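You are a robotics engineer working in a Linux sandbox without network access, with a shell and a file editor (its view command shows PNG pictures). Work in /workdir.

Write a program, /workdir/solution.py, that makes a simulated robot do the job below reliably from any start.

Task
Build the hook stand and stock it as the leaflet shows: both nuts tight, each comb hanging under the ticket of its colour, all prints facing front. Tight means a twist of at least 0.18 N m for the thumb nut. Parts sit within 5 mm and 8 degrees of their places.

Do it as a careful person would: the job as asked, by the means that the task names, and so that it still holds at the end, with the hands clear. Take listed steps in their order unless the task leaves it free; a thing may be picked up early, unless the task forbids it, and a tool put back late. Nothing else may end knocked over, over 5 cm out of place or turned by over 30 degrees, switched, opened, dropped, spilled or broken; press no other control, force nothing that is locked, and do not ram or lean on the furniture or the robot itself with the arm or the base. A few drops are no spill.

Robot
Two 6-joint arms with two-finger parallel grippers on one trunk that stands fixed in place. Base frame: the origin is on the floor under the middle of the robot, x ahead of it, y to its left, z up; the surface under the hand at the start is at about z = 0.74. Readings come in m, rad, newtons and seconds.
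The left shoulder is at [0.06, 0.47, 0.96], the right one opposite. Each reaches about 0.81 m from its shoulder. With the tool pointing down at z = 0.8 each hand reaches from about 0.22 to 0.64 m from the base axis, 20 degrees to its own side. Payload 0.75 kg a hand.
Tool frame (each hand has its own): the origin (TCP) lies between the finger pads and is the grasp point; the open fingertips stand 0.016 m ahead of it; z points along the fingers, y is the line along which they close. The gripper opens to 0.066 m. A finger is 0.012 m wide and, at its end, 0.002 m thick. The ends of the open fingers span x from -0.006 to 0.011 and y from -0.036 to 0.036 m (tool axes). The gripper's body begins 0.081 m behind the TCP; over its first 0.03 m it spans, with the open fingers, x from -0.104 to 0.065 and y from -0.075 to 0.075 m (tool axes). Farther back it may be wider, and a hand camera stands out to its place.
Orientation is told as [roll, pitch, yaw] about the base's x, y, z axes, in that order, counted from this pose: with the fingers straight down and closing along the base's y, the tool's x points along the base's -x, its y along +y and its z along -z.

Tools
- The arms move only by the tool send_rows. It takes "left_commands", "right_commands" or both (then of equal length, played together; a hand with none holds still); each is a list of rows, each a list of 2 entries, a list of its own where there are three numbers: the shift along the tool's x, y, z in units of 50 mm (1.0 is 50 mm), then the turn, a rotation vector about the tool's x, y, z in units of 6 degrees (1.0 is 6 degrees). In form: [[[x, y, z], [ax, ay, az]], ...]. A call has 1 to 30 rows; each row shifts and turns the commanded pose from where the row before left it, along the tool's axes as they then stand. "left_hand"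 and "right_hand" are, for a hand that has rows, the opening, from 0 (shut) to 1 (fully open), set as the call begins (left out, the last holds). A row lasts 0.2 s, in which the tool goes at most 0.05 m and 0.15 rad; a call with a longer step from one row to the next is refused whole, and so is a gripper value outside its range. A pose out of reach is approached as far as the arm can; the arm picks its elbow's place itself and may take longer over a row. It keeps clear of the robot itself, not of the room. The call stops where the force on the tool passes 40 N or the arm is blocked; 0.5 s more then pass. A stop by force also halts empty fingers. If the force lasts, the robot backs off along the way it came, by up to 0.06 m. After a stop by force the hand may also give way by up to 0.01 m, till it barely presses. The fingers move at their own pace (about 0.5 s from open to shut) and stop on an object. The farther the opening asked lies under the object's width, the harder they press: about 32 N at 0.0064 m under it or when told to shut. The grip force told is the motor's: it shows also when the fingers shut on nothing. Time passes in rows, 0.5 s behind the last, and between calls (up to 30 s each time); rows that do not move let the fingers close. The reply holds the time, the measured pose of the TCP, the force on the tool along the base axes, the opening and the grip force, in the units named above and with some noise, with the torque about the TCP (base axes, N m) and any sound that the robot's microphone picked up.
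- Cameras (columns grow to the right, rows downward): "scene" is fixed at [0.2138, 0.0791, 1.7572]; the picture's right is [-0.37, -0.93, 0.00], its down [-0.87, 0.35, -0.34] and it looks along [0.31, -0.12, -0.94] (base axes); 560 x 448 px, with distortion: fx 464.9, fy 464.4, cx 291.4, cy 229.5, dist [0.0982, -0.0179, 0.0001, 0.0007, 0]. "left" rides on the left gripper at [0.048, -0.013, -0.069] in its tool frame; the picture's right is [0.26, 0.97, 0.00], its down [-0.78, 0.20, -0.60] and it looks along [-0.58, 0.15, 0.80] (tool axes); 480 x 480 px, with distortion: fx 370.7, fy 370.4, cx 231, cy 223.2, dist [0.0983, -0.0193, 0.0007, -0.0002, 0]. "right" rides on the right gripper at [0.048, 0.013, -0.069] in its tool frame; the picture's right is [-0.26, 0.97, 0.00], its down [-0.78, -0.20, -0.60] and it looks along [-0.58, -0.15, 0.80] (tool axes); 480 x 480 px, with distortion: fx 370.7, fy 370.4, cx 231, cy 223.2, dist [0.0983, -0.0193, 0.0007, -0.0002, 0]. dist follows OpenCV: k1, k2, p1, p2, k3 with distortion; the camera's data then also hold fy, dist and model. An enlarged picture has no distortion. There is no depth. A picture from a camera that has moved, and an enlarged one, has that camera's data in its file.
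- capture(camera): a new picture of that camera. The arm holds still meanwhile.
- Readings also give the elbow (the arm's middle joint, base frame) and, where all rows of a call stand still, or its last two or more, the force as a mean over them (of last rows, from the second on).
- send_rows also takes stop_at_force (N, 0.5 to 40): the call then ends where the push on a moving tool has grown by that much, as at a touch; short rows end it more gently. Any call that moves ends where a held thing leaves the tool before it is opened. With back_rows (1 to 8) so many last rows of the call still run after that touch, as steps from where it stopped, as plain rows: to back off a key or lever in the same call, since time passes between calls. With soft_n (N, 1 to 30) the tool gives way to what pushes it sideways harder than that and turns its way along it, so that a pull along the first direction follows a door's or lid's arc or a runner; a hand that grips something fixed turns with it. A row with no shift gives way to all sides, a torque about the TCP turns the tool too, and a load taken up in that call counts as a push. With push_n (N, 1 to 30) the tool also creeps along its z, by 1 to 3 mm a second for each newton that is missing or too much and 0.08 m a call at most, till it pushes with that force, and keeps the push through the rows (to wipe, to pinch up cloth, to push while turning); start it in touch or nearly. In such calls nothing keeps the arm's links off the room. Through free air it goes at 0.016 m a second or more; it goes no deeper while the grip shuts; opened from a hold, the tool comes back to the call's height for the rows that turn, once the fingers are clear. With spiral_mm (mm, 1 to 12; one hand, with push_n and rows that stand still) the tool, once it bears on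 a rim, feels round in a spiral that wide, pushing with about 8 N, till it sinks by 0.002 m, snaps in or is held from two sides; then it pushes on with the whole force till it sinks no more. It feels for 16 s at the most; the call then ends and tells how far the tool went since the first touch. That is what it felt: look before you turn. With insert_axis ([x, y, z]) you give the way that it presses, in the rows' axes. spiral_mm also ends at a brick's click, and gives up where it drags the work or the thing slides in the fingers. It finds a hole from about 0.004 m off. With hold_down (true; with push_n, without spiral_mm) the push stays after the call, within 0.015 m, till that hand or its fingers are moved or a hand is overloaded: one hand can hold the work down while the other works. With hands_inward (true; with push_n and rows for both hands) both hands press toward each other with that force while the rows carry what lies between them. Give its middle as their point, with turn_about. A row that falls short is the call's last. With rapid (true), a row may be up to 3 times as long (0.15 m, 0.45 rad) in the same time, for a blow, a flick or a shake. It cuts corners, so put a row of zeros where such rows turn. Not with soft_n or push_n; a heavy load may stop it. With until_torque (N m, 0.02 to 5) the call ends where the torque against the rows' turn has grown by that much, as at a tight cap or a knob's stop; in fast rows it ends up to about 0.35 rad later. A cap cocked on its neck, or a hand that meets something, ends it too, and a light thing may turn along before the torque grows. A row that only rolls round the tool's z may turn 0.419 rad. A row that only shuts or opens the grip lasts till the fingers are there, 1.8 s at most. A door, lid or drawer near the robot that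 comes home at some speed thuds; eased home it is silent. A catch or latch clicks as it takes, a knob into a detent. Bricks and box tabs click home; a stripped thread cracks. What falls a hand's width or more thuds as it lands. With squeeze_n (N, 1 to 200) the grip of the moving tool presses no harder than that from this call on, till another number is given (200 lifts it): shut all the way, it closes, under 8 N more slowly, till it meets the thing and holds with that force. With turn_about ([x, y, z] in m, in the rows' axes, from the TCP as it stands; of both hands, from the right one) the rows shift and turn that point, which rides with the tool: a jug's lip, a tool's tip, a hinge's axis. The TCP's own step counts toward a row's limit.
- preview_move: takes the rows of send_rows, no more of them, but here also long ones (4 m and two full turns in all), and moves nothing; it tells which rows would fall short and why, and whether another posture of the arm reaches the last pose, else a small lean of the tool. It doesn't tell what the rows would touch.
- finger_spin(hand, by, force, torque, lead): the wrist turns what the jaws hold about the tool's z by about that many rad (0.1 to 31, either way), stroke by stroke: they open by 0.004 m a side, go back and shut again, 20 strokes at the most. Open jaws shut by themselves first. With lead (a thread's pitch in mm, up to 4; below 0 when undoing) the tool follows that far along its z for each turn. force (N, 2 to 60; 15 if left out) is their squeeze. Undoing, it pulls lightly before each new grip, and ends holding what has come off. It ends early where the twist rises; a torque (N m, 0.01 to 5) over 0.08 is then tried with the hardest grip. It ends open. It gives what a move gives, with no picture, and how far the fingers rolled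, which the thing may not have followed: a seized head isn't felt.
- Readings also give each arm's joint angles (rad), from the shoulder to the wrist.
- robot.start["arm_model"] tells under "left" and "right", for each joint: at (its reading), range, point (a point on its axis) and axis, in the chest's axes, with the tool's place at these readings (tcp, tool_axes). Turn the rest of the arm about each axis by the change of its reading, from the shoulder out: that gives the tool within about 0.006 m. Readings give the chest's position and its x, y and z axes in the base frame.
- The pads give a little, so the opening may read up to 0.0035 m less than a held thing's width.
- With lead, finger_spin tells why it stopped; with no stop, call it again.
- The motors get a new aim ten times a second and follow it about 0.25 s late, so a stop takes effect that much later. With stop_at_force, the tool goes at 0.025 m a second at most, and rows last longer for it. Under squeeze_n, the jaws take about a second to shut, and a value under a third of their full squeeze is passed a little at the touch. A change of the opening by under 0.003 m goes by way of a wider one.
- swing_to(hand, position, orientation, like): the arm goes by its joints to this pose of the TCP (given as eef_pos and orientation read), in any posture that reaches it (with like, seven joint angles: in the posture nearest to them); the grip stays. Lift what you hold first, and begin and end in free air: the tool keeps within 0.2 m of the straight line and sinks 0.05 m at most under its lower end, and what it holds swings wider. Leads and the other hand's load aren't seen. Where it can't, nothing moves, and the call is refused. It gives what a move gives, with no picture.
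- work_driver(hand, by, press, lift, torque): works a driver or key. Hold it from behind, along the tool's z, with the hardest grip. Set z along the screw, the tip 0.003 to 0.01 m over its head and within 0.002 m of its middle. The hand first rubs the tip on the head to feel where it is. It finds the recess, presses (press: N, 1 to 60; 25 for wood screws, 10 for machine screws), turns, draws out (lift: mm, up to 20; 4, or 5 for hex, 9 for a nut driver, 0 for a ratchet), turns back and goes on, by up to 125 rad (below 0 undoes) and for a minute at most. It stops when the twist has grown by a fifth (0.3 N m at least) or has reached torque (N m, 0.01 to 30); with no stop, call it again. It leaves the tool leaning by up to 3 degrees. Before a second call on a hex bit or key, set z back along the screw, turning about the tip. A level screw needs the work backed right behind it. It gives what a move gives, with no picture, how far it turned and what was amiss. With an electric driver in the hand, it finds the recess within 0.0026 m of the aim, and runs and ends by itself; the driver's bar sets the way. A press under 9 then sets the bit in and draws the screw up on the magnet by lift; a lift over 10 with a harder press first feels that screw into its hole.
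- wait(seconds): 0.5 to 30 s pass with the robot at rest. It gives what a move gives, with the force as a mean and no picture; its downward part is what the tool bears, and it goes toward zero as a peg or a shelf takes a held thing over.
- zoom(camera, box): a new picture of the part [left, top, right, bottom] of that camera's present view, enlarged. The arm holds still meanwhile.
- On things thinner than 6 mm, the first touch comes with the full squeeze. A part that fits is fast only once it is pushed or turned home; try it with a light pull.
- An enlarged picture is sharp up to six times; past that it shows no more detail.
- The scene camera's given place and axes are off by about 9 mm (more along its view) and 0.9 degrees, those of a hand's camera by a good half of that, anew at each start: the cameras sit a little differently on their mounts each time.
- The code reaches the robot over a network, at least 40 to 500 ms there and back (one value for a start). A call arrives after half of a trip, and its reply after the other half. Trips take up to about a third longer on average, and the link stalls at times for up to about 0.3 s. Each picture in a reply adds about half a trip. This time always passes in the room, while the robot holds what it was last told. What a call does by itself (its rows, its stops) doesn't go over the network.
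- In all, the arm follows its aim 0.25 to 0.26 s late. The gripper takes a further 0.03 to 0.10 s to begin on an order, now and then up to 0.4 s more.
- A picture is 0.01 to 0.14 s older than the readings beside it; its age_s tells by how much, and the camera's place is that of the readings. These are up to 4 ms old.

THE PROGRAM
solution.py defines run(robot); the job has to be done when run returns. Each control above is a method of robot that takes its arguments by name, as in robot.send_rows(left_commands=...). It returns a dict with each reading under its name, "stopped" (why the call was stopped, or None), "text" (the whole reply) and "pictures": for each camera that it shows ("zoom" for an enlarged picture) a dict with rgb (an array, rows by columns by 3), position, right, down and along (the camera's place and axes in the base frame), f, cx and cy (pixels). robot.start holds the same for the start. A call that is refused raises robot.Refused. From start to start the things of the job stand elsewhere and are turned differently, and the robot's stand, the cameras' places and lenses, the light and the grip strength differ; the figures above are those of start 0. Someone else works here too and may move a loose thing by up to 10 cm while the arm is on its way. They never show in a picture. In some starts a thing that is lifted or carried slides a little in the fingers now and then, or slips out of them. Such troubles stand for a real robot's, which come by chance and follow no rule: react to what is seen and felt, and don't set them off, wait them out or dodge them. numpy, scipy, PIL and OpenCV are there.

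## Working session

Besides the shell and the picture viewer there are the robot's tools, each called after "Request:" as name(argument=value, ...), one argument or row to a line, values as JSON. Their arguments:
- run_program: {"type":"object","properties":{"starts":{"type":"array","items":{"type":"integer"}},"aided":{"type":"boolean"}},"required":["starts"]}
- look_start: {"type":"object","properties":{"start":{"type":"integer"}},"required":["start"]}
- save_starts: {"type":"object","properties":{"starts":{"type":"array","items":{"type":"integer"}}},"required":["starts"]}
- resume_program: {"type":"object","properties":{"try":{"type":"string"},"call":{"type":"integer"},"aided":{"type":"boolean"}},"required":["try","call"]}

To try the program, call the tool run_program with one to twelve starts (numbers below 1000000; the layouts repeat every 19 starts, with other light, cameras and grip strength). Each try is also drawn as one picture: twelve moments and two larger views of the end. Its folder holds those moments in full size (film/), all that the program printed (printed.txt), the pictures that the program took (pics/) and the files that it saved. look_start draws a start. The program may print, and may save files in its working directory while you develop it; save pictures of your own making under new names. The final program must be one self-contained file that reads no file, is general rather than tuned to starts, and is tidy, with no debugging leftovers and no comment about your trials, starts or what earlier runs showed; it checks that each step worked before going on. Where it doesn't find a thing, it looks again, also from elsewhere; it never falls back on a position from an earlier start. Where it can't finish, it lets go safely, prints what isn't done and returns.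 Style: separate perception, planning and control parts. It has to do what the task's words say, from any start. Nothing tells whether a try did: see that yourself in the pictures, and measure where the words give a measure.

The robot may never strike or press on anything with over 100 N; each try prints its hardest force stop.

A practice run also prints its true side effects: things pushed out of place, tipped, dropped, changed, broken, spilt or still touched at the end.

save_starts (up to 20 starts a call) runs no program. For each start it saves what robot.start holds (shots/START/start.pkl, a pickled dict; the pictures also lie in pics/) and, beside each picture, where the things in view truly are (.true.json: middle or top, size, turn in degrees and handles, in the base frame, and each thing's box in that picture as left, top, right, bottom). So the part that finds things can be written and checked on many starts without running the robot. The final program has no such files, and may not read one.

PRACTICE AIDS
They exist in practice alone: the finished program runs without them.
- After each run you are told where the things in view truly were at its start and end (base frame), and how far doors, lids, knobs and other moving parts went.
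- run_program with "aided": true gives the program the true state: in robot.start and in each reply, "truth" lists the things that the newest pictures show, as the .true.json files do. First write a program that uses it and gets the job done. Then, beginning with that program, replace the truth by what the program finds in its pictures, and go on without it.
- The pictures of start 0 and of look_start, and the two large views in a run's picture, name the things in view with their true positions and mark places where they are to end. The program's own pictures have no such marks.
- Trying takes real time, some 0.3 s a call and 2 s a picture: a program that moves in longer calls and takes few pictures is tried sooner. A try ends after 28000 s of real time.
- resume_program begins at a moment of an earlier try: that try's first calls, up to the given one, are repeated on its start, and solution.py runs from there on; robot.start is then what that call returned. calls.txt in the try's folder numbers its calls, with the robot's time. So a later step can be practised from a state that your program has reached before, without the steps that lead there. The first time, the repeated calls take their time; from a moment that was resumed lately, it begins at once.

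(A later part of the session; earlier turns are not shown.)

```bash
cd /workdir; cat src/b_parts.py
```

```text
# ======================================================================================
# The kit and the grippers, in millimetres. A part's x points to the stand's back, z up.
# ======================================================================================

TABLE_HEIGHT = 0.74
ROOM_GREY = np.array([150.0, 148.0, 138.0])
BLUE, STEEL, WHITE, WIRE = (62, 108, 160), (200, 203, 200), (195, 198, 194), (210, 208, 200)
HOLDER, MAT, WOOD, BOARD = (78, 80, 80), (100, 106, 108), (205, 190, 150), (250, 228, 180)
YELLOW, RED, BLACK, PAPER = (235, 205, 40), (195, 48, 42), (46, 46, 43), (235, 232, 220)
COLOURS = {"green": (25, 125, 65), "pink": (215, 105, 150), "orange": (225, 120, 45), "purple": (115, 65, 170)}
PALETTE = (BLUE, YELLOW, RED, *COLOURS.values())

PLATE_TOP, SOCKET_TOP, GROOVE_TOP, SLOT_TOP = 14.0, 44.0, 31.6, 23.9
POST_X, POST_Y, SLOT_X = 42.8, 150.0, -61.2
POST_LENGTH, STUD_TOP, BAR_HEIGHT, NUT_HEIGHT = 135.0, 166.0, 20.0, 16.6
SEATS = dict(zip(COLOURS, (102.0, 34.0, -34.0, -102.0)))
RIBS = (-120, -84, -52, -16, 16, 52, 84, 120)
HOOK_FLOOR, HOOK_TOP, HOOK_LEG = 2.0, 13.1, 26.9
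WIRE_Z, WIRE_BEND, WIRE_TIP = -18.8, -70.0, (-83.5, 0.0, -14.3)
CARD_HEIGHT, HOLE_LOW, HOLE_TOP = 110.0, 86.2, 96.2
COMB_X = -47.3
MAT_TOP, RAIL_X, RAIL_TOP = 6.0, -0.3, 46.1

# Places in the kit's frame, which lies on the table between the two mats.
TABLE_FRONT, TABLE_END, MAT_X, MATS_Y = -165, -500, (-110, 214.2), ((200.3, 405), (-414.7, -210.4))
UPRIGHT_HOLDERS = ((185, 245), (185, 305))
TICKET_HOLDERS = ((-5, 240), (75, 240), (-5, 310), (75, 310))
COMB_HOLDERS = ((179.8, -335), (99.8, -255), (179.8, -255), (99.8, -335))
HOOK_HOLDERS = (-233, -285, -337, -389)
PANEL_HOLDER, SIGN_HOLDER = (50, 380), (-85, 275)


def base_shape():
    plate = Solid([(x * (72.5 - cut), y * (170 - cut), z) for x in (-1, 1) for y in (-1, 1)
                   for cut, z in ((0.6, 2.5), (0, 3.1), (0, PLATE_TOP - 1.2), (1.2, PLATE_TOP))], BLUE)
    solids = [plate]
    for y in (POST_Y, -POST_Y):
        solids += pocket((POST_X, y), (10.45, 10.45), 3.8, (PLATE_TOP, SOCKET_TOP), (1.3, 2.4), BLUE)
    solids += pocket((POST_X, 0), (2.05, 135.7), 3.8, (PLATE_TOP, GROOVE_TOP), (1.2, 2.4), BLUE, ends=False)
    return Shape(solids + pocket((SLOT_X, 0), (2.4, 60.5), 3.9, (PLATE_TOP, SLOT_TOP), (1.4, 2.2), BLUE))


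def bar_shape():
    ribs = [prism([(y - 1.5, 20), (y + 1.5, 20), (y + 1.5, 21.2), (y + 0.4, 23), (y - 0.4, 23), (y - 1.5, 21.2)],
                  0, span(9), STEEL) for y in RIBS]
    holes = [(circle(4.4, (0, y, BAR_HEIGHT))[::-1], UP, (30, 45, 60)) for y in (POST_Y, -POST_Y)]
    return Shape([box(span(9.9), span(164), (0, BAR_HEIGHT), BLUE)] + ribs, holes)


def nut_shape():
    angles = (np.arange(8) + 0.5) * np.pi / 4
    grip = prism(np.column_stack([np.cos(angles), np.sin(angles)]) * 14.5, 2, (4.6, NUT_HEIGHT), RED, smooth=True)
    return Shape([grip, rod((0, 0, 0), (0, 0, 4.6), 8, RED)],
                 [(circle(3.5, (0, 0, NUT_HEIGHT), 8)[::-1], UP, (60, 15, 12))])


def hook_shape():
    legs = [prism([(side * 13.4, 0), (side * 10.4, 0), (side * 10.4, 3 - drop), (side * 12.4, -drop),
                   (side * 13.4, -drop)], 1, span(14), WHITE) for side, drop in ((-1, HOOK_LEG), (1, 12))]
    wire = [rod((-13.4, 0, WIRE_Z), (WIRE_BEND, 0, WIRE_Z), 1.9, WIRE), rod((WIRE_BEND, 0, WIRE_Z), WIRE_TIP, 1.9, WIRE)]
    return Shape([box(span(13.4), span(14), (0, HOOK_FLOOR), WHITE)] + legs + wire
                 + pocket((0, 0), (1.9, 10.4), 3.4, (HOOK_FLOOR, HOOK_TOP), (1.25, 2.15), WHITE))


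def comb_shape(colour):
    card, knee = span(1.15), HOLE_TOP - 3.5
    solids = [box(card, span(26), (0, HOLE_LOW), colour), box(card, span(26), (HOLE_TOP, CARD_HEIGHT), colour),
              box((-5, -1.15), span(15), (12, 78), colour, edges=False)]
    for side in (-1, 1):
        solids.append(box(card, (side * 5.5, side * 26), (HOLE_LOW, knee), colour))
        solids.append(prism([(side * 26, knee), (side * 5.5, knee), (side * 2, HOLE_TOP), (side * 26, HOLE_TOP)],
                            0, card, colour))
    return Shape(solids)


def ticket_shape(colour):
    return Shape([box(span(1.4), span(23), (13.7, 41), colour), box(span(1.4), span(10), (0, 13.7), colour)])


def holder(middle, half, wall, top):
    return pocket(middle, half, wall, (MAT_TOP, top), (0.01, 0.01), HOLDER)


def left_mat_shape():
    solids = [box(MAT_X, MATS_Y[0], (0, MAT_TOP), MAT)]
    for middle in UPRIGHT_HOLDERS:
        solids += holder(middle, (11.2, 11.2), 2.8, 26)
    for middle in TICKET_HOLDERS:
        solids += holder(middle, (2.2, 11.2), 2.7, 16.1)
    return Shape(solids + holder(SIGN_HOLDER, (2.4, 61), 2.9, 15.8) + holder(PANEL_HOLDER, (132.2, 1.9), 2.8, 32))


def right_mat_shape():
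    solids = [box(MAT_X, MATS_Y[1], (0, MAT_TOP), MAT),
              box(span(9.5, RAIL_X), (-406.6, -215.3), (MAT_TOP, RAIL_TOP - 0.6), HOLDER)]
    for middle in COMB_HOLDERS:
        solids += holder(middle, (1.8, 27.2), 2.7, 21.2)
    return Shape(solids)


def finger_shape(side):
    """One finger in the tool's axes, with its tip's inner face at y = 0."""
    blade = Solid([(x, side * y, 16) for x in (-1.3, 8.7) for y in (-0.1, 1.3)]
                  + [(x, side * y, -28) for x in (-17.2, 17.4) for y in (4.4, 21.1)], BLACK)
    neck = Solid([(x, side * y, -28) for x in (-17.2, 17.4) for y in (4.4, 21.1)]
                 + [(x, side * y, -40) for x in (-22.5, 27) for y in (5.5, 26)], BLACK, edges=False)
    return Shape([blade, neck, box((-26, 27), (side * 5.5, side * 26), (-70, -40), BLACK, edges=False)])


def hand_shape(side):
    plain = {"colour": BLACK, "edges": False}
    return Shape([box((-20, 30), span(76), (-102, -68), **plain), box((-36, 22), span(22), (-135, -80), **plain),
                  box((-108, -36), span(23), (-138, -86), **plain), box(span(33), span(33), (-215, -135), **plain),
                  box((41, 66), span(13, -side * 16), (-94, -69), **plain)])


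SHAPES = {
    "base": base_shape(), "bar": bar_shape(), "nut": nut_shape(), "hook": hook_shape(),
    "upright": Shape([box(span(9.95), span(9.95), (0, POST_LENGTH), STEEL),
                      rod((0, 0, POST_LENGTH), (0, 0, STUD_TOP - 1), 2.9, WIRE)]),
    "panel": Shape([box(span(1.5), span(131), (0, 132), BOARD)]),
    "sign": Shape([box(span(2), span(60), (0, 35.8), YELLOW)]),
    **{f"{name} comb": comb_shape(colour) for name, colour in COLOURS.items()},
    **{f"{name} ticket": ticket_shape(colour) for name, colour in COLOURS.items()},
    "left mat": left_mat_shape(), "right mat": right_mat_shape(),
    "left hand": hand_shape(1), "right hand": hand_shape(-1),
    "first finger": finger_shape(1), "second finger": finger_shape(-1),
    "upper arm": Shape([box((-85, 30), span(35), (-30, 335), BLACK, edges=False)]),
    "forearm": Shape([box(span(30), span(38), (-30, 330), BLACK, edges=False)]),
    "table": Shape([box((TABLE_FRONT, 470), (TABLE_END, 1200), (-30, 0), WOOD, edges=False)]),
    "keep out": Shape([prism([(250, 0), (480, 0), (480, 290), (415, 290)], 1, (-360, 340), PAPER),
                       box((470, 520), span(900), (0, 900), PAPER), box((-200, 470), (535, 900), (0, 110), PAPER),
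                       box((-200, 470), (-900, -560), (0, 110), PAPER)]),
    "platform": Shape([box((-300, 180), span(600), (600, 835), BLACK)]),
}

X, Y = np.eye(3)[:2]
PINCH = np.array([3.2, 0.0, 11.0]) * MM

# Where the fingertips can pinch a part: the point, the line along which they close, the width there, and a cost.
Site = namedtuple("Site", "point axis width cost")
# What the job needs to know of a kind of part: its sites, the points that go in first, how many turns about z
# leave it as it is, and how much it minds being held off its balance.
Kind = namedtuple("Kind", "sites tips turns weight")
KINDS = {
    "base": Kind([Site((POST_X, y, 22), X, 11.7, 0.0) for y in range(-120, 121, 30)]
                 + [Site((SLOT_X, y, 21), X, 12.6, 0.2) for y in (-45, 0, 45)]
                 + [Site((POST_X, y, 32), axis, 28.5, 0.0) for y in (POST_Y, -POST_Y) for axis in (X, Y)],
                 [(0, 170, 0), (0, -170, 0)], 1, 0.0),
    "upright": Kind([Site((0, 0, z), axis, 20, cost) for z, cost in ((122, 0.0), (100, 0.1)) for axis in (X, Y)],
                    [(0, 0, 0)], 4, 1.0),
    "panel": Kind([Site((0, y, 118), X, 3, 0.0) for y in (-50, -25, 0, 25, 50)], [(0, 131, 0), (0, -131, 0)], 1, 1.0),
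    "bar": Kind([Site((0, y, 12), X, 19.8, 0.0) for y in (-34, 0, 34)], [(0, POST_Y, 0), (0, -POST_Y, 0)], 2, 1.5),
    "nut": Kind([Site((0, 0, 11.5), X, 26.8, 0.0)], [(0, 0, 0)], 8, 0.0),
    "hook": Kind([Site((0, 0, -3), X, 26.8, 0.0), Site((0, 0, 9.5), Y, 27.6, 0.1), Site((0, 0, 10), X, 10.6, 0.4),
                  Site((0, 8, -4), X, 26.8, 0.2), Site((0, -8, -4), X, 26.8, 0.2)], [(0, 14, -12), (0, -14, -12)], 1, 0.1),
    "comb": Kind([Site((0, y, 101), X, 2.3, 0.0) for y in (-15, 15)] + [Site((0, 0, 101), Y, 52, 0.6)],
                 [(0, 0, 91)], 1, 0.1),
    "ticket": Kind([Site((0, 0, 31), X, 2.8, 0.0), Site((0, 0, 32), Y, 46, 0.5)], [(0, 10, 0), (0, -10, 0)], 1, 0.0),
    "sign": Kind([Site((0, y, 29), X, 4, 0.0) for y in (-20, 0, 20)], [(0, 60, 0), (0, -60, 0)], 1, 0.2),
}


class Part(Frame):
    """A loose part of the kit. Its place is None while it is held or lost."""

    def __init__(self, name):
        super().__init__(name, np.eye(4), None, SHAPES[name])
        self.colour, _, self.kind = name.rpartition(" ")
        self.tips = np.array(KINDS[self.kind].tips) * MM
        self.turns = [at(yaw=360 * k / KINDS[self.kind].turns) for k in range(KINDS[self.kind].turns)]
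        self.place = None
        self.lies = []
        for T in sorted(self.shape.resting_poses(), key=tilt_of):
            if all((T @ turn)[2, :3] @ known[2, :3] < 0.99 for known in self.lies for turn in self.turns):
                self.lies.append(T)


class Missing(Trouble):
    def __init__(self, part):
        super().__init__(f"the {part.name} is not where it should be")
        self.part = part


class Place:
    """Where a part can sit. Its way leads from the seat into free air, in the parent's axes.

    The part is caught as long as it is less than depth along that way; play is its room there, against a slot's.
    """

    def __init__(self, parent, seat, depth=0.0, way=None, colour="", play=1.0):
        self.parent, self.seat, self.depth, self.colour, self.play = parent, seat, depth * MM, colour, play
        self.way = np.array([(0, 0, 0), *(way or [(0, 0, depth + 20)])]) * MM
        self.marks = np.append(0, np.cumsum(np.linalg.norm(np.diff(self.way, axis=0), axis=1)))
        self.length = self.marks[-1]

    def offset(self, distance):
        """The shift from the seat at this distance along the way, in the base's axes."""
        shift = np.array([np.interp(distance, self.marks, axis) for axis in self.way.T])
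        return self.parent.world[:3, :3] @ (shift + min(distance, 0) * unit(self.way[1]))

    def pose(self, distance=0.0):
        return shifted(self.parent.world @ self.seat, self.offset(distance))

    def turned(self, seat):
        """The same place for a part that sits in it like this."""
        place = copy.copy(self)
        place.seat = seat
        return place

    def progress(self, part):
        """How far along the way the part's tips are."""
        tip, distances = part.tips.mean(0), np.arange(-0.01, self.length, 0.25 * MM)
        shift = self.parent.world[:3, :3].T @ (apply(part.world, tip) - apply(self.pose(), tip))
        way = np.column_stack([np.interp(distances, self.marks, axis) for axis in self.way.T])
        way += np.minimum(distances, 0)[:, None] * unit(self.way[1])
        return distances[np.linalg.norm(way - shift, axis=1).argmin()]

    def misfit(self, part):
        """Distance and angle between a part and the seat, in the best of its equal turns."""
        seats = [self.pose() @ turn for turn in part.turns]
        turn, seat = min(((gap_between(seat, part.world)[1], seat) for seat in seats), key=lambda entry: entry[0])
        points = np.vstack([part.tips, part.shape.middle])
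        return np.linalg.norm(apply(seat, points) - apply(part.world, points), axis=1).max(), turn


class World:
    """The table with the kit on it, as far as it is known."""
    NAMES = ["base", "upright", "upright", "panel", "bar", "nut", "nut", "hook", "hook", "hook", "hook",
             *(f"{colour} {kind}" for kind in ("comb", "ticket") for colour in COLOURS), "sign"]

    def __init__(self):
        self.table = Frame("table", pose(UP * TABLE_HEIGHT), None, SHAPES["table"])
        self.mats = [Frame(name, np.eye(4), self.table, SHAPES[name]) for name in ("left mat", "right mat")]
        self.bounds = [Frame("keep out", np.eye(4), self.table, SHAPES["keep out"]),
                       Frame("platform", np.eye(4), None, SHAPES["platform"])]
        self.parts = [Part(name) for name in self.NAMES]
        self.base = self.parts[0]

    def of_kind(self, kind):
        return [part for part in self.parts if part.kind == kind]

    def things(self):
        """All that has a known place and can be seen."""
        return [self.table] + self.mats + [part for part in self.parts if part.parent]

    def ground(self, point):
        """The height of the table, mat or base plate under a point."""
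        x, y, _ = apply(inv(self.table.world), point) / MM
        height = MAT_TOP * any(MAT_X[0] < x < MAT_X[1] and low < y < high for low, high in MATS_Y)
        if self.base.parent and (np.abs(apply(inv(self.base.world), point)) < self.base.shape.high)[:2].all():
            height = PLATE_TOP
        return TABLE_HEIGHT + height * MM

    def put(self, part, place, T=None):
        part.parent, part.place = place.parent, place
        part.world = place.pose() if T is None else T

    def lay(self, part, T):
        """Notes that a part lies loose."""
        self.put(part, Place(self.table, inv(self.table.world) @ T))

    @staticmethod
    def lose(part):
        part.parent = part.place = None

    def holders(self, kind):
        """The places in which parts of this kind come."""
        seats, depth = {
            "upright": ([at(*spot, MAT_TOP) for spot in UPRIGHT_HOLDERS], 20),
            "panel": ([at(*PANEL_HOLDER, MAT_TOP, 90)], 26),
            "hook": ([at(RAIL_X, y, RAIL_TOP) for y in HOOK_HOLDERS], 27),
            "comb": ([at(*spot, MAT_TOP) @ pose(rotation=about_y(-1.5 * DEG)) for spot in COMB_HOLDERS], 15.2),
            "ticket": ([at(*spot, MAT_TOP) for spot in TICKET_HOLDERS], 10.1),
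            "sign": ([at(*SIGN_HOLDER, MAT_TOP)], 9.8),
        }.get(kind, ([], 0))
        return [Place(self.table, seat, depth) for seat in seats]

    def targets(self, kind):
        """The places of this kind on the stand, from left to right; None where what carries them is missing."""
        base = self.base
        if kind in ("upright", "panel", "bar", "sign"):
            return {
                "upright": [Place(base, at(POST_X, y, PLATE_TOP), SOCKET_TOP - PLATE_TOP) for y in (POST_Y, -POST_Y)],
                "panel": [Place(base, at(POST_X, 0, PLATE_TOP), GROOVE_TOP - PLATE_TOP, [(0, 0, 38), (-36, 0, 42)])],
                "bar": [Place(base, at(POST_X, 0, PLATE_TOP + POST_LENGTH), STUD_TOP - POST_LENGTH)],
                "sign": [Place(base, at(SLOT_X, 0, PLATE_TOP), SLOT_TOP - PLATE_TOP)],
            }[kind]
        carrier = {"nut": "upright", "hook": "bar", "comb": "hook", "ticket": "hook"}[kind]
        carriers = [place and self.sitting(place, carrier) for place in self.targets(carrier)]
        if kind == "nut":
            seat, depth = at(0, 0, POST_LENGTH + BAR_HEIGHT), STUD_TOP - POST_LENGTH - BAR_HEIGHT
            return [upright and Place(upright, seat, depth) for upright in carriers]
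        if kind == "hook":
            way = [(0, 0, 16), (-2, 0, 24), (-2, 0, 45)]
            return [carriers[0] and Place(carriers[0], at(0, y, BAR_HEIGHT), 12, way) for y in SEATS.values()]
        if kind == "ticket":
            return [hook and Place(hook, at(0, 0, HOOK_FLOOR), HOOK_TOP - HOOK_FLOOR, colour=colour)
                    for hook, colour in zip(carriers, COLOURS)]
        seat, tip, rise = at(COMB_X, 0, WIRE_Z + 1.9 - HOLE_TOP), WIRE_TIP[0] - COMB_X, WIRE_TIP[2] - WIRE_Z
        way = [(0, 0, 3), (WIRE_BEND - COMB_X, 0, 3), (tip, 0, 3 + rise), (tip - 22, 0, 3 + rise)]
        return [hook and Place(hook, seat, 5 - tip, way, colour, 1.6) for hook, colour in zip(carriers, COLOURS)]

    def sitting(self, place, kind):
        """The part of this kind that was put into a place, if any."""
        for part in self.of_kind(kind):
            if part.place and part.parent is place.parent and place.misfit(part)[0] < 20 * MM:
                return part
        return None
```

```bash
cd /workdir; cat src/c_vision.py
```

```text
# ======================================================================================
# Perception: fitting the shapes' edges to pictures
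# ======================================================================================

def camera_pose(picture):
    left, _, right = np.linalg.svd(np.array([picture["right"], picture["down"], picture["along"]]).T)
    return pose(picture["position"], left @ right)


class View:
    """One picture, with the frame of the camera that took it (x right, y down, z along)."""

    def __init__(self, picture, camera):
        self.camera = camera
        self.image = cv2.GaussianBlur(picture["rgb"].astype(np.float32), (0, 0), 0.8)
        self.focal = np.array([picture["f"], picture.get("fy", picture["f"])])
        self.centre = np.array([picture["cx"], picture["cy"]])
        self.radial = np.asarray(picture.get("dist", np.zeros(5)))[:2]
        self.size = np.array(self.image.shape[1::-1])
        self.field = self.flats(np.array([[6.0, 6.0], self.size - 7.0]))

    def stretch(self, flat):
        r2 = np.minimum((flat ** 2).sum(-1, keepdims=True), 3.0)
        return 1 + self.radial[0] * r2 + self.radial[1] * r2 ** 2

    def pixels(self, flat):
        return flat * self.stretch(flat) * self.focal + self.centre

    def flats(self, pixels):
        flat = bent = (np.asarray(pixels, float) - self.centre) / self.focal
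        for _ in range(4):
            flat = bent / self.stretch(flat)
        return flat

    def project(self, points):
        seen = apply(inv(self.camera.world), points)
        return self.pixels(seen[..., :2] / np.maximum(seen[..., 2:], 1e-3))

    def on_level(self, pixels, height):
        """Where the rays through these pixels meet a level plane."""
        T, flat = self.camera.world, self.flats(pixels)
        rays = flat @ T[:3, :2].T + T[:3, 2]
        return T[:3, 3] + rays * (height - T[2, 3]) / rays[..., 2:]

    def inside(self, pixels, margin=0.0):
        return ((pixels >= margin) & (pixels <= self.size - 1 - margin)).all(-1)

    def shows(self, points, margin=0.0):
        return (apply(inv(self.camera.world), points)[..., 2] > 0.02) & self.inside(self.project(points), margin)

    def sample(self, pixels):
        grid = np.ascontiguousarray(pixels, np.float32)
        return cv2.remap(self.image, grid, None, cv2.INTER_LINEAR, borderMode=cv2.BORDER_REPLICATE)


class Caster:
    """Tells, for rays of one camera, how far they get and which colour they should meet."""

    def __init__(self, camera_pose, things):
        to_camera = inv(camera_pose)
        planes, colours, hulls = [], [], []
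        for thing in things:
            T, shape = to_camera @ thing.world, thing.shape
            normals = shape.planes[..., :3] @ T[:3, :3].T
            planes.append(np.concatenate([normals, (shape.planes[..., 3] - normals @ T[:3, 3])[..., None]], -1))
            colours.append(shape.colours)
            hulls.append(apply(T, shape.hulls))
        self.planes = np.concatenate(planes).astype(np.float32)
        rise = self.planes[..., :3] @ to_camera[:3, 2]
        self.colours = np.concatenate(colours) * (0.58 + 0.42 * np.clip(rise, -0.4, 1))[..., None]
        hulls = np.concatenate(hulls)
        flat = hulls[..., :2] / np.maximum(hulls[..., 2:], 1e-4)
        self.low, self.high = flat.min(1), flat.max(1)
        self.low[(hulls[..., 2] < 1e-3).any(1)], self.high[(hulls[..., 2] < 1e-3).any(1)] = -9, 9
        self.low[(hulls[..., 2] < 1e-3).all(1)] = 99

    def cast(self, flat):
        depth, colour = np.full(len(flat), 9.0), np.tile(ROOM_GREY, (len(flat), 1))
        if not len(flat):
            return depth, colour
        near = np.nonzero((self.low < flat.max(0)).all(1) & (self.high > flat.min(0)).all(1))[0]
        low, high, x, y = self.low[near], self.high[near], flat[:, :1], flat[:, 1:]
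        ray, solid = np.nonzero((x > low[:, 0]) & (x < high[:, 0]) & (y > low[:, 1]) & (y < high[:, 1]))
        solid = near[solid]
        planes, aim = self.planes[solid], flat[ray].astype(np.float32)
        slope = planes[..., 0] * aim[:, :1] + planes[..., 1] * aim[:, 1:] + planes[..., 2]
        slope[slope == 0] = 1e-9
        reach = -planes[..., 3] / slope
        entries = np.where(slope < 0, reach, -np.inf)
        face, entry = entries.argmax(1), entries.max(1)
        hit = np.nonzero((entry < np.where(slope > 0, reach, np.inf).min(1)) & (entry > 2 * MM))[0]
        hit = hit[np.argsort(-entry[hit])]
        depth[ray[hit]], colour[ray[hit]] = entry[hit], self.colours[solid[hit], face[hit]]
        return depth, colour


class Edges:
    """Points along the edges of one thing that should show in one view, and what the picture has near them."""
    CANDIDATES = 4

    def __init__(self, view, thing, caster, spacing, limit):
        self.view, self.thing = view, thing
        shape, T = thing.shape, inv(view.camera.world) @ thing.world
        edge, fraction = self.spread(view, shape, T, spacing)
        start, end = shape.corners[shape.ends[edge, 0]], shape.corners[shape.ends[edge, 1]]
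        points = start + (end - start) * fraction[:, None]
        seen = apply(T, points)
        ahead = seen + unit(end - start) @ T[:3, :3].T * 1e-4
        flat = seen[:, :2] / seen[:, 2:]
        along = unit(view.pixels(ahead[:, :2] / ahead[:, 2:]) - view.pixels(flat))
        across = along[:, ::-1] * [1, -1]
        step = across * 1.3 / view.focal
        depth, colour = caster.cast(np.vstack([flat - step, flat + step, flat - step / 20, flat + step / 20]))
        depth, colour = depth.reshape(4, -1), colour.reshape(4, -1, 3)
        painted = shape.paint[edge].any(1)
        colour[0, painted] = shape.paint[edge[painted]]
        contrast = (colour[1] - colour[0]) / (colour[1] + colour[0] + 30).mean(1, keepdims=True)
        strength = np.linalg.norm(contrast, axis=1)
        sharp = painted | (np.abs(colour[3] - colour[2]).max(1) > 3)
        clear = (depth[2:].max(0) > seen[:, 2] - 0.4 * MM) & (depth[:2].min(0) > seen[:, 2] - 8 * MM)
        keep = np.nonzero(clear & sharp & (strength > 0.07))[0]
        if len(keep) > limit:
            keep = keep[np.linspace(0, len(keep) - 1, limit).astype(int)]
        self.edge, self.fraction, self.points = edge[keep], fraction[keep], points[keep]
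        self.pixels, self.across, self.along = view.pixels(flat[keep]), across[keep], along[keep]
        self.contrast, self.strength = unit(contrast[keep]), strength[keep]
        self.scale = view.focal[0] / seen[keep, 2]
        repeats = np.minimum(np.bincount(self.edge, minlength=1)[self.edge], 12)
        self.variance = 0.5 ** 2 + repeats * (0.07 * MM * self.scale) ** 2
        self.reach = self.response = self.offsets = self.weights = None

    @staticmethod
    def spread(view, shape, T, spacing):
        """Even steps in the picture along the edges that face the camera."""
        ends = apply(T, shape.corners)[shape.ends]
        facing = np.einsum("efk,ek->ef", shape.normals @ T[:3, :3].T, ends[:, 0]) < 0
        edge = np.nonzero(np.where(shape.outline_only, facing[:, 0] != facing[:, 1], facing.any(1)))[0]
        start, run = ends[edge, 0], ends[edge, 1] - ends[edge, 0]
        (left, top), (right, bottom) = view.field
        walls = np.array([[1, 0, -left], [-1, 0, right], [0, 1, -top], [0, -1, bottom], [0, 0, 1]])
        offset, slope = start @ walls.T - [0, 0, 0, 0, 0.02], run @ walls.T + 1e-12
        first = np.maximum(np.where(slope > 0, -offset / slope, 0).max(1), 0)
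        last = np.minimum(np.where(slope < 0, -offset / slope, 1).min(1), 1)
        shown = last > first
        edge, start, run, first, last = edge[shown], start[shown], run[shown], first[shown], last[shown]
        a, b = start + run * first[:, None], start + run * last[:, None]
        length = np.linalg.norm(a[:, :2] / a[:, 2:] - b[:, :2] / b[:, 2:], axis=1) * view.focal[0]
        count = np.where(length > 2.5, np.maximum(length // spacing, 1), 0).astype(int)
        which = np.repeat(np.arange(len(edge)), count)
        share = (np.arange(len(which)) - np.repeat(np.cumsum(count) - count, count) + 0.5) / count[which]
        share = share * a[which, 2] / (share * a[which, 2] + (1 - share) * b[which, 2])
        return edge[which], first[which] + share * (last - first)[which]

    def __len__(self):
        return len(self.points)

    def scan(self, reach):
        """How much the picture looks like the expected edge, at each pixel across it (0 to 1)."""
        self.reach = reach = int(np.ceil(reach)) + 1
        steps = np.arange(-reach - 1, reach + 2.0)
        line = self.pixels[:, None] + steps[:, None] * self.across[:, None]
        profile = sum(self.view.sample(line + k * self.along[:, None]) for k in (-1.5, 0, 1.5)) / 3
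        change = profile[:, 2:] - profile[:, :-2]
        match = np.einsum("nsk,nk->ns", change, self.contrast)
        agreement = np.maximum(match, 0) / (np.linalg.norm(change, axis=2) + 1e-3)
        rise = np.maximum(match, 0) * self.view.inside(line[:, 1:-1], 1)
        level = (profile[:, 2:] + profile[:, :-2]).mean(2) + 30
        relative = rise * agreement / level / np.minimum(0.05 + 0.25 * self.strength, 0.16)[:, None]
        self.response = relative ** 2 / (relative ** 2 + 0.6)
        before, middle, after = rise[:, :-2], rise[:, 1:-1], rise[:, 2:]
        peaks = np.where((middle > before) & (middle >= after), self.response[:, 1:-1], 0)
        best = np.argsort(-peaks, axis=1)[:, :self.CANDIDATES]
        before, middle, after = (np.take_along_axis(side, best, 1) for side in (before, middle, after))
        self.weights = np.take_along_axis(peaks, best, 1)
        self.offsets = best + 1 - reach + np.clip((after - before) / (4 * middle - 2 * (before + after) + 1e-6), -1, 1)

    def moved(self):
        """How far across its edge each point lies now from where the picture was scanned."""
        return ((self.view.project(apply(self.thing.world, self.points)) - self.pixels) * self.across).sum(1)

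    def gradient(self, frame, pivot):
        """Pixels across the edges for each unit of a twist of this frame, in the axes of its pivot."""
        sign = (frame in self.thing.chain()) - (frame in self.view.camera.chain())
        if not sign:
            return None
        T, points = self.view.camera.world, apply(self.thing.world, self.points)
        seen = (points - T[:3, 3]) @ T[:3, :3]
        flat = seen[:, :2] / seen[:, 2:]
        pull = np.column_stack([self.across, -(self.across * flat).sum(1)]) @ T[:3, :3].T
        pull *= sign * self.view.focal[0] * self.view.stretch(flat) / seen[:, 2:]
        axes = frame.world @ pivot
        return np.hstack([pull @ axes[:3, :3], cross(points - axes[:3, 3], pull) @ axes[:3, :3]])

    def matches(self, moved, tolerance):
        """For each point: the pixels to its likeliest edge in the picture, and the trust in that."""
        errors = self.offsets - moved[:, None]
        trust = self.weights / (1 + (errors / np.reshape(tolerance, (-1, 1))) ** 2) ** 2
        best = trust.argmax(1)[:, None]
        return np.take_along_axis(errors, best, 1)[:, 0], np.take_along_axis(trust, best, 1)[:, 0]


Doubt = namedtuple("Doubt", "sizes pivot")


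def doubt(shift_mm, turn_deg, pivot=np.eye(4)):
    """Standard deviations of a frame's place, along and about the axes of a pivot that is fixed in it."""
    return Doubt(np.concatenate([np.broadcast_to(shift_mm, 3) * MM, np.broadcast_to(turn_deg, 3) * DEG]), pivot)


class Fit:
    """Moves the free frames, each within its doubt, till the edges of the things lie on those in the views.

    Edges whose place in a view hangs on one of the pending frames are left out.
    """

    def __init__(self, views, subjects, scenery, free, pending=(), limit=250):
        self.views, self.subjects, self.scenery, self.limit = views, subjects, scenery, limit
        self.frames, self.pending = list(free), set(pending)
        self.doubts = np.concatenate([unsure.sizes for unsure in free.values()])
        self.pivots = [unsure.pivot for unsure in free.values()]
        self.priors = self.state()
        self.edges, self.normal, self.seen = [], np.eye(len(self.doubts)), {}

    def state(self):
        return [frame.local.copy() for frame in self.frames]

    def restore(self, state):
        for frame, local in zip(self.frames, state):
            frame.local = local.copy()

    def sample(self):
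        self.edges = []
        for view in self.views:
            things = [thing for thing in self.subjects if self.matters(view, thing)]
            if things:
                caster = Caster(view.camera.world, [thing for thing in self.scenery if self.in_sight(view, thing)])
                self.edges += [Edges(view, thing, caster, 6, self.limit) for thing in things]
        self.edges = [edges for edges in self.edges if len(edges) >= 3]
        return bool(self.edges)

    def matters(self, view, thing):
        between = set(thing.chain()) ^ set(view.camera.chain())
        return not between & self.pending and not between.isdisjoint(self.frames) and self.in_sight(view, thing)

    @staticmethod
    def in_sight(view, thing):
        corners = apply(inv(view.camera.world) @ thing.world, thing.shape.bounds)
        low, high = view.field
        flat, depth = corners[:, :2], corners[:, 2:]
        return (depth > 0).any() and (flat > low * depth).any(0).all() and (flat < high * depth).any(0).all()

    def jacobian(self, edges):
        """Pixels across the edges for each standard deviation of each free frame."""
        result = np.zeros((len(edges), len(self.doubts)))
        for i, (frame, pivot) in enumerate(zip(self.frames, self.pivots)):
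            gradient = edges.gradient(frame, pivot)
            if gradient is not None:
                result[:, 6 * i:6 * i + 6] = gradient
        return result * self.doubts

    def step(self, change):
        for frame, pivot, twist in zip(self.frames, self.pivots, (change * self.doubts).reshape(-1, 6)):
            frame.local = frame.local @ pivot @ pose(twist[:3], rot(twist[3:])) @ inv(pivot)

    def drift(self):
        moves = [inv(prior @ pivot) @ frame.local @ pivot
                 for prior, frame, pivot in zip(self.priors, self.frames, self.pivots)]
        return np.concatenate([twist_between(np.eye(4), move) for move in moves]) / self.doubts

    def search(self, keep):
        """The best few changes from a coarse search, two principal directions at a time."""
        jacobian = np.vstack([self.jacobian(edges) for edges in self.edges])
        power, axes = np.linalg.eigh(jacobian.T @ jacobian / len(jacobian))
        sizes, axes = np.sqrt(np.maximum(power[::-1], 1e-12)), axes[:, ::-1]
        reach = int(min(3.0 * np.percentile(np.linalg.norm(jacobian, axis=1), 85) + 4, 200))
        for edges in self.edges:
            edges.scan(reach)
        thin = slice(None, None, 1 + len(jacobian) // 350)
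        response = np.vstack([edges.response for edges in self.edges])[thin].astype(np.float32)
        effect = (jacobian @ axes)[thin].astype(np.float32)
        rows = np.arange(len(response)) * (response.shape[1] + 2)
        beam = np.zeros((1, len(sizes)))
        for first in range(0, 6, 2):
            if sizes[first] < 1.0:
                break
            slack = max(1.2, 0.6 * np.linalg.norm(sizes[first + 2:]), sizes[first] / 12)
            table = cv2.dilate(response, np.ones((1, 2 * int(slack) + 1), np.uint8))
            table = cv2.GaussianBlur(table, (0, 1), slack / 2)
            table = np.pad(table - 0.6 * table.mean(1, keepdims=True), ((0, 0), (1, 1)))
            counts = [int(min(3 * sizes[k] / slack, 30)) for k in (first, first + 1)]
            grid = np.array(list(itertools.product(*(np.linspace(-3, 3, 2 * n + 1) * (n > 0) for n in counts))))
            trials = np.repeat(beam, len(grid), 0)
            trials[:, first:first + 2] = np.tile(grid, (len(beam), 1))
            columns = trials[:, :first + 2].astype(np.float32) @ effect[:, :first + 2].T + reach + 2.5
            scores = table.ravel()[rows + np.clip(columns, 0, table.shape[1] - 1).astype(np.int32)].mean(1)
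            scores -= 0.004 * (trials ** 2).sum(1)
            beam = []
            while len(beam) < keep + 2 and scores.max() > -9:
                beam.append(trials[scores.argmax()])
                scores[np.linalg.norm((trials - beam[-1]) * sizes, axis=1) < 2 * slack] = -99
            beam = np.array(beam)
        return beam[:keep] @ axes.T

    def refine(self, tolerances):
        """Gauss-Newton steps with ever stricter matches; gives the share of edge points that were found."""
        if not self.sample():
            return 0.0
        for edges in self.edges:
            edges.scan(2 * tolerances[0] + 2)
        jacobians = [self.jacobian(edges) for edges in self.edges]
        for tolerance in tolerances:
            self.normal, pull = np.eye(len(self.doubts)), -self.drift()
            for edges, jacobian in zip(self.edges, jacobians):
                errors, trust = edges.matches(edges.moved(), np.hypot(tolerance, 0.2 * MM * edges.scale))
                weighted = jacobian.T * trust / (edges.variance + (tolerance / 3) ** 2)
                self.normal += weighted @ jacobian
                pull += weighted @ errors
            self.step(np.linalg.solve(self.normal, pull))
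        return self.support()

    def solve(self, tries=3):
        if not self.sample():
            return self
        start, results = self.state(), []
        for change in self.search(tries) if tries else [0.0]:
            self.restore(start)
            self.step(change)
            support = self.refine((5, 4, 3, 2, 1.5))
            results.append((support - 0.003 * (self.drift() ** 2).sum(), self.state()))
            if support > 0.75:
                break
        self.restore(max(results, key=lambda result: result[0])[1])
        self.refine((2.5, 1.5, 1.2, 1.0))
        return self

    def chosen(self, thing, view):
        return [edges for edges in self.edges if thing in (None, edges.thing) and view in (None, edges.view)]

    def support(self, thing=None, view=None):
        """Share of the edge points (of one thing, in one view) that lie on a fitting edge in the pictures."""
        trust = [edges.matches(edges.moved(), np.hypot(2.5, 0.5 * MM * edges.scale))[1]
                 for edges in self.chosen(thing, view)]
        return float(np.minimum(np.concatenate(trust) * 1.4, 1).mean()) if trust else 0.0

    def count(self, thing=None, view=None):
        return sum(map(len, self.chosen(thing, view)))

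    def foresee(self):
        """What these views would tell if their edges showed as they should."""
        self.sample()
        information = np.zeros_like(self.normal)
        for edges in self.edges:
            jacobian = self.jacobian(edges)
            information += (jacobian.T * np.minimum(edges.strength, 0.6) / (edges.variance + 1)) @ jacobian
        return information

    def spread(self, thing, other, point):
        """Standard deviations of the place of a point of one thing against another (base axes)."""
        effect = np.zeros((6, len(self.doubts)))
        for i, (frame, pivot) in enumerate(zip(self.frames, self.pivots)):
            T = frame.world @ pivot
            block = np.kron(np.eye(2), T[:3, :3])
            block[:3, 3:] = cross(T[:3, :3].T, apply(thing.world, point) - T[:3, 3]).T
            effect[:, 6 * i:6 * i + 6] = block * ((frame in thing.chain()) - (frame in other.chain()))
        effect *= self.doubts
        return np.sqrt(np.diag(effect @ np.linalg.solve(self.normal, effect.T)))


def fit_in_turn(views, subjects, scenery, free, order):
    """Finds some of the free frames one after the other, and then fits them all together."""
    together = Fit(views, subjects, scenery, free)
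    for i, frame in enumerate(order):
        Fit(views, subjects, scenery, {frame: free[frame]}, order[i + 1:]).solve()
    together.refine((3, 2, 1.5, 1.2, 1.0))
    return together


# ======================================================================================
# Perception: finding a thing by its colour and outline
# ======================================================================================

def tones(rgb):
    """Colours as a complex number whose angle is the hue and whose size is the depth of the colour."""
    red, green, blue = np.moveaxis(np.log(np.asarray(rgb, np.float32) + 12), -1, 0)
    return (red - green) / 2 ** 0.5 + 1j * (red + green - 2 * blue) / 6 ** 0.5


def colour_gain(view, scenery):
    """What the picture's channels must be multiplied by to show the known things in their own colours."""
    grid = np.stack(np.meshgrid(*(np.linspace(3, size - 4, 30) for size in view.size)), -1)
    _, expected = Caster(view.camera.world, scenery).cast(view.flats(grid.reshape(-1, 2)))
    known = (expected.mean(1) > 70) & (expected != ROOM_GREY).any(1)
    seen = view.sample(grid).reshape(-1, 3)[known] + 1
    return np.median(expected[known] / seen, 0) if known.sum() > 20 else np.ones(3)


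def likeness(rgb, colour):
    """From -1 to 1: whether each pixel has this colour rather than another of the kit or the table."""
    seen, own, light = tones(rgb), tones(colour), np.mean(rgb, -1)
    if abs(own) < 0.1:
        return np.clip(np.minimum((0.13 - np.abs(seen)) / 0.04, (light - 140) / 20), -1, 1)
    rival = np.min([np.abs(np.angle(seen / tones(paint))) for paint in PALETTE if paint != colour], 0)
    least = min(0.5 if abs(np.angle(own / tones(WOOD))) < 0.9 else 0.17, 0.6 * abs(own))
    tests = (rival - np.abs(np.angle(seen / own))) / 0.1, (np.abs(seen) - least) / 0.05, (light - 25) / 10
    return np.clip(np.min(tests, 0), -1, 1)


def silhouette(view, placed, corner=(0, 0), size=None, scale=1.0):
    """A mask of where these (shape, pose) pairs lie in a window of the view."""
    mask = np.zeros(tuple(view.size if size is None else size)[::-1], np.uint8)
    to_camera = inv(view.camera.world)
    for shape, T in placed:
        hulls = apply(to_camera @ T, shape.hulls)
        for hull in hulls[(hulls[..., 2] > 0.02).all(1)]:
            outline = (view.pixels(hull[:, :2] / hull[:, 2:]) * scale - corner).clip(-4000, 4000)
            cv2.fillConvexPoly(mask, cv2.convexHull(np.int32(outline * 16)), 1, shift=4)
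    return mask


def sightings(view, evidence, shape, lies, ground, count=4):
    """The likeliest poses of a shape that lies on the ground in one of these ways."""
    _, _, boxes, middles = cv2.connectedComponentsWithStats(np.uint8(cv2.blur(evidence, (3, 3)) > 0.3))
    found = []
    for blob in 1 + np.argsort(-boxes[1:, 4])[:4]:
        spot = view.on_level(middles[blob], TABLE_HEIGHT + 10 * MM)
        pixels = shape.radius * view.focal[0] / apply(inv(view.camera.world), spot)[2]
        if boxes[blob, 2:4].max() < 0.25 * pixels:
            continue
        scale = min(1.0, 50 / pixels)
        half, middle = int(pixels * scale * 1.5) + 6, np.round(middles[blob] * scale).astype(int)
        small = cv2.resize(evidence, None, fx=scale, fy=scale, interpolation=cv2.INTER_AREA)
        window = np.pad(small, 2 * half + 2)[middle[1] + 2:, middle[0] + 2:][:4 * half, :4 * half] + 0.15
        for lie, yaw in itertools.product(lies, range(0, 360, 4 if shape.radius > 0.1 else 12)):
            T = pose((*spot[:2], ground(spot)), about_z(yaw * DEG)) @ lie
            mask = silhouette(view, [(shape, T)], middle - half, (2 * half, 2 * half), scale)
            _, score, _, best = cv2.minMaxLoc(cv2.matchTemplate(window, np.float32(mask), cv2.TM_CCORR))
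            there = view.on_level(middles[blob] + (np.array(best) - half) / scale, spot[2])
            if score > 0.2 * mask.sum() > 0:
                found.append((score ** 2 / mask.sum() / scale ** 2, shifted(T, there - spot)))
    chosen = []
    for _, T in sorted(found, key=lambda entry: -entry[0]):
        gaps = [gap_between(T, other) for other in chosen]
        if len(chosen) < count and all(shift > 0.02 or turn > 0.3 for shift, turn in gaps):
            chosen.append(T)
    return chosen
```

```bash
cd /workdir; cat src/d_eyes.py
```

```text
# ======================================================================================
# Perception: keeping the world up to date with the robot's cameras
# ======================================================================================

class Eyes:
    """Takes pictures and measures from them where the kit, its parts and the hands are."""
    SEEN, FIELD = 0.4, 0.13

    def __init__(self, robot, world, arms):
        self.robot, self.world, self.arms = robot, world, arms
        pictures = robot.start["pictures"]
        self.scene_camera = Frame("scene camera", camera_pose(pictures["scene"]))
        self.lenses = {arm: View(pictures[arm.side], arm.camera) for arm in arms}
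        self.lenses[None] = View(pictures["scene"], self.scene_camera)

    def scenery(self):
        return self.world.things() + [frame for arm in self.arms for frame in arm.body]

    def take(self, arm, reply):
        picture = next(iter(reply["pictures"].values()))
        if arm:
            arm.read_picture(picture)
        return View(picture, self.lenses[arm].camera)

    def capture(self, arm=None):
        """A whole picture of a hand's camera, or of the scene camera."""
        return self.take(arm, self.robot.capture(camera=arm.side if arm else "scene"))

    def box(self, arm, point, field):
        """The part of a camera's picture that shows a field of this width round a point."""
        lens = self.lenses[arm]
        depth = max(apply(inv(lens.camera.world), point)[2], 0.02)
        half = np.clip(field / depth * lens.focal[0] / lens.size[1], 1 / 6, 1) * lens.size / 2
        middle = np.clip(lens.project(point), half, lens.size - half)
        return np.concatenate([middle - half, middle + half])

    def zooms(self, arm, points, field):
        """Enlarged pictures that together show those of the points which the camera can see."""
        views = []
        for point in points:
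            if self.lenses[arm].shows(point) and not any(view.shows(point, 60) for view in views):
                box = np.round(self.box(arm, point, field)).astype(int).tolist()
                views.append(self.take(arm, self.robot.zoom(camera=arm.side if arm else "scene", box=box)))
        return views

    def foreseen(self, arm, points):
        """Views, without pictures, like those that enlarging these points would give."""
        lens, views = self.lenses[arm], []
        for point in points:
            if lens.shows(point) and not any(view.shows(point, 60) for view in views):
                box, view = self.box(arm, point, self.FIELD), copy.copy(lens)
                times = lens.size[0] / (box[2] - box[0])
                view.focal, view.centre = lens.focal * times, (lens.centre - box[:2]) * times
                view.field = lens.flats(box.reshape(2, 2))
                views.append(view)
        return views

    def doubt_of(self, part, scale=1.0):
        """How far a part may be from where it was last known: in the fingers, in a place, or lying loose."""
        if part.place is None:
            return doubt(np.multiply((1.5, 0.5, 1.5), scale), (1.2, 2.0 * scale, 1.2), inv(part.local) @ pose(PINCH))
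        if part.place.depth:
            return doubt(0.7 * scale, 1.5 * scale, pose(part.tips.mean(0)))
        level = inv(part.world) @ pose(apply(part.world, part.shape.balance))
        shift = 2.5 * scale
        turn = shift * MM / part.shape.radius / DEG
        if tilt_of(part.world) < 3 * DEG:
            return doubt((shift, shift, 0.2), (0.1, 0.1, turn), level)
        return doubt((shift, shift, 2.5), (5, 5, 1.5 * turn), level)

    def measure(self, views, focus=(), scale=1.0):
        """Fits the hands that took these views and the parts in focus to all that stands firm."""
        world = self.world
        arms = [arm for arm in self.arms if any(view.camera is arm.camera for view in views)]
        firm = [part for part in world.parts if part.place and (part.place.depth or part is world.base)]
        firm = [part for part in firm if any(Fit.in_sight(view, part) for view in views)]
        loose = [part for part in focus if part not in firm or scale > 1]
        free = {part: self.doubt_of(part, 0.4 if part is world.base else 1.0) for part in firm}
        free.update({arm.hand: arm.calibration.uncertainty(arm.joints) for arm in arms})
        free.update({part: self.doubt_of(part, scale) for part in loose})
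        if not free:
            raise Trouble("nothing known is in sight")
        order = [world.base] * (world.base in firm and world.base not in loose) + [arm.hand for arm in arms] + loose
        before = {frame: frame.local for frame in free}
        fit = fit_in_turn(views, world.mats + list(dict.fromkeys(firm + loose)), self.scenery(), free, order)
        fit.seen = {part: fit.support(part) for part in {*focus, *firm}}
        for arm in arms:
            self.learn(arm, fit, [view for view in views if view.camera is arm.camera])
        for part in fit.seen:
            if not (part in focus or part is world.base) or fit.seen[part] < self.SEEN:
                part.local = before[part]
        return fit

    def learn(self, arm, fit, views):
        support = max(fit.support(view=view) for view in views)
        if support > 0.3:
            sure = fit.spread(arm.hand, self.world.table, np.zeros(3)) < Calibration.NOISE * 1.5
            arm.calibration.learn(arm.joints, arm.hand.world, support > 0.45 and sure.all())
        arm.place_frames()

    def sight(self, views, part, others=()):
        """Measures a part, more widely if it is not where it should be; tells whether it was seen."""
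        for scale in (1.0, 3.5):
            fit = self.measure(views, [part, *others] if scale == 1 else [part], scale)
            if fit.seen[part] >= self.SEEN:
                return True
        return False

    def calibrate(self, arm, looks):
        """Finds the camera's place on the hand from the open fingers, then the arm's errors from each look."""
        views = [view for view, _ in looks]
        fit = Fit(views, arm.fingers, arm.fingers, {arm.camera: doubt(3.3, 0.4)}).solve()
        now, supports = arm.joints, []
        for view, arm.joints in looks:
            arm.place_frames()
            supports.append(self.measure([view]).support(view=view))
        arm.joints = now
        arm.place_frames()
        return fit.support() > 0.3 and np.median(supports) > 0.45

    def find_kit(self):
        """Finds the two grey mats on the wooden table, and sets the scene camera right by them."""
        view, world, cell = self.capture(), self.world, 5 * MM
        ground = np.stack(np.meshgrid(np.arange(0, 1.1, cell), np.arange(-0.9, 0.9, cell), TABLE_HEIGHT), -1)[:, :, 0]
        colours = view.sample(view.project(ground))
        warmth = tones(colours).imag + 0.35 * np.log(colours.mean(-1) + 12)
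        around = np.stack(np.meshgrid(np.arange(-0.17, 0.27, cell), np.arange(-0.5, 0.5, cell)), -1)
        best = []
        for yaw in range(-12, 13, 3):
            x, y = np.moveaxis(around @ about_z(yaw * DEG)[:2, :2] / MM, -1, 0)
            outside = np.min([np.max([MAT_X[0] - x, x - MAT_X[1], low - y, y - high], 0) for low, high in MATS_Y], 0)
            pattern = (outside > 0) * (outside < 30) * 2.0 - (outside <= 0)
            scores = cv2.matchTemplate(np.float32(warmth), np.float32(pattern), cv2.TM_CCOEFF)
            _, score, _, (column, row) = cv2.minMaxLoc(scores)
            best.append((score, pose(ground[row, column] - [*around[0, 0], 0], about_z(yaw * DEG))))
        world.table.local = max(best, key=lambda entry: entry[0])[1]
        for kind in KINDS:
            for part, place in zip(world.of_kind(kind), world.holders(kind)):
                world.put(part, place)
        subjects = world.things()[1:]
        free = {world.table: doubt((8, 8, 0.01), (0.01, 0.01, 1.5)), self.scene_camera: doubt((6, 6, 9), 0.7)}
        if Fit([view], subjects, self.scenery(), free).solve().support() < self.SEEN:
            raise Trouble("the kit's mats were not found")
        views = self.overview()
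        Fit(views, subjects, self.scenery(), {self.scene_camera: doubt(4, 0.3)}).solve()
        return views

    def overview(self):
        """Enlarged pictures of the whole work place."""
        spots = apply(self.world.table.world, np.array([(40, 330, 20), (40, -10, 0), (30, -340, 20)]) * MM)
        return [view for spot in spots for view in self.zooms(None, [spot], 0.52)]

    def colour_shares(self, views, part, colours):
        """For each colour, how many pixels of the part's place show it, and how many pixels that place has."""
        pixels = []
        for view in views:
            rows, columns = np.nonzero(cv2.erode(silhouette(view, [(part.shape, part.world)]), np.ones((3, 3))))
            spots = np.column_stack([columns, rows])[::1 + len(rows) // 300]
            if len(spots):
                own, scene = (Caster(view.camera.world, things).cast(view.flats(spots))[0]
                              for things in ([part], self.scenery()))
                spots = spots[(own < 8) & (own < scene + MM)]
                pixels.append(view.image[spots[:, 1], spots[:, 0]] * colour_gain(view, self.scenery()))
        pixels = np.vstack([np.zeros((0, 3)), *pixels])
        return np.array([(likeness(pixels, colour) > 0).sum() for colour in colours]), len(pixels)

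    def check_holders(self, views):
        """Sorts out which colour stands in which holder, and which holders are empty."""
        world = self.world
        for kind in ("comb", "ticket"):
            parts = world.of_kind(kind)
            places = [part.place for part in parts]
            counts = [self.colour_shares(views, part, COLOURS.values()) for part in parts]
            shares = np.array([count / (total + 10) for count, total in counts])
            order = max(itertools.permutations(range(len(parts))), key=lambda row: shares[row, range(len(row))].sum())
            for part, index in zip(parts, order):
                world.put(part, places[index])
        for part in world.parts:
            if part.place:
                fit = Fit(views, [part], self.scenery(), {part: self.doubt_of(part)}).solve()
                if fit.count() > 10 and fit.support() < self.SEEN:
                    world.lose(part)
                else:
                    fit.restore(fit.priors)

    def search(self, views, part):
        """Looks for a part wherever it may lie in these views; tells how well the best find fits them."""
        world, found = self.world, [(0.0, None)]
        world.lose(part)
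        maps = [self.evidence(view, part) for view in views]
        for lies in ([part.lies[:1]] if part is world.base else [part.lies[:1], part.lies[1:]]):
            poses = [T for view, evidence in zip(views, maps)
                     for T in sightings(view, evidence, part.shape, lies, world.ground)]
            for T in poses:
                world.lay(part, T)
                fit = Fit(views, [part], self.scenery(), {part: self.doubt_of(part, 2.0)}).solve()
                if fit.count() > 10 and fit.support() > self.SEEN:
                    (count,), total = self.colour_shares(views, part, [part.shape.colour])
                    found += [(fit.support() * min(1.0, 0.5 + count / total), part.world)] if count > 0.2 * total else []
            world.lose(part)
            if part.kind != "hook" and max(score for score, _ in found) > 0.7:
                break
        score, T = max(found, key=lambda entry: entry[0])
        if score:
            world.lay(part, T)
        return score

    def evidence(self, view, part):
        """Where the picture has the part's colour on the table without a known thing to account for it."""
        world = self.world
        evidence = likeness(view.image * colour_gain(view, self.scenery()), part.shape.colour)
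        known = [thing for thing in self.scenery() if thing is not world.table and thing not in world.mats]
        alike = [thing for thing in known if likeness(thing.shape.colour, part.shape.colour) > 0]
        hidden = silhouette(view, [(thing.shape, thing.world) for thing in known]) > 0
        evidence[hidden] = np.maximum(evidence[hidden], -0.15)
        evidence[cv2.dilate(silhouette(view, [(thing.shape, thing.world) for thing in alike]), np.ones((5, 5))) > 0] = -0.3
        pixels = np.stack(np.meshgrid(*map(np.arange, view.size)), -1)
        x, y, _ = np.moveaxis(apply(inv(world.table.world), view.on_level(pixels, TABLE_HEIGHT + 10 * MM)) / MM, -1, 0)
        evidence[(x < TABLE_FRONT - 10) | (x > 265) | (y < TABLE_END - 5) | (y > 530)] = -0.3
        return np.float32(evidence)
```

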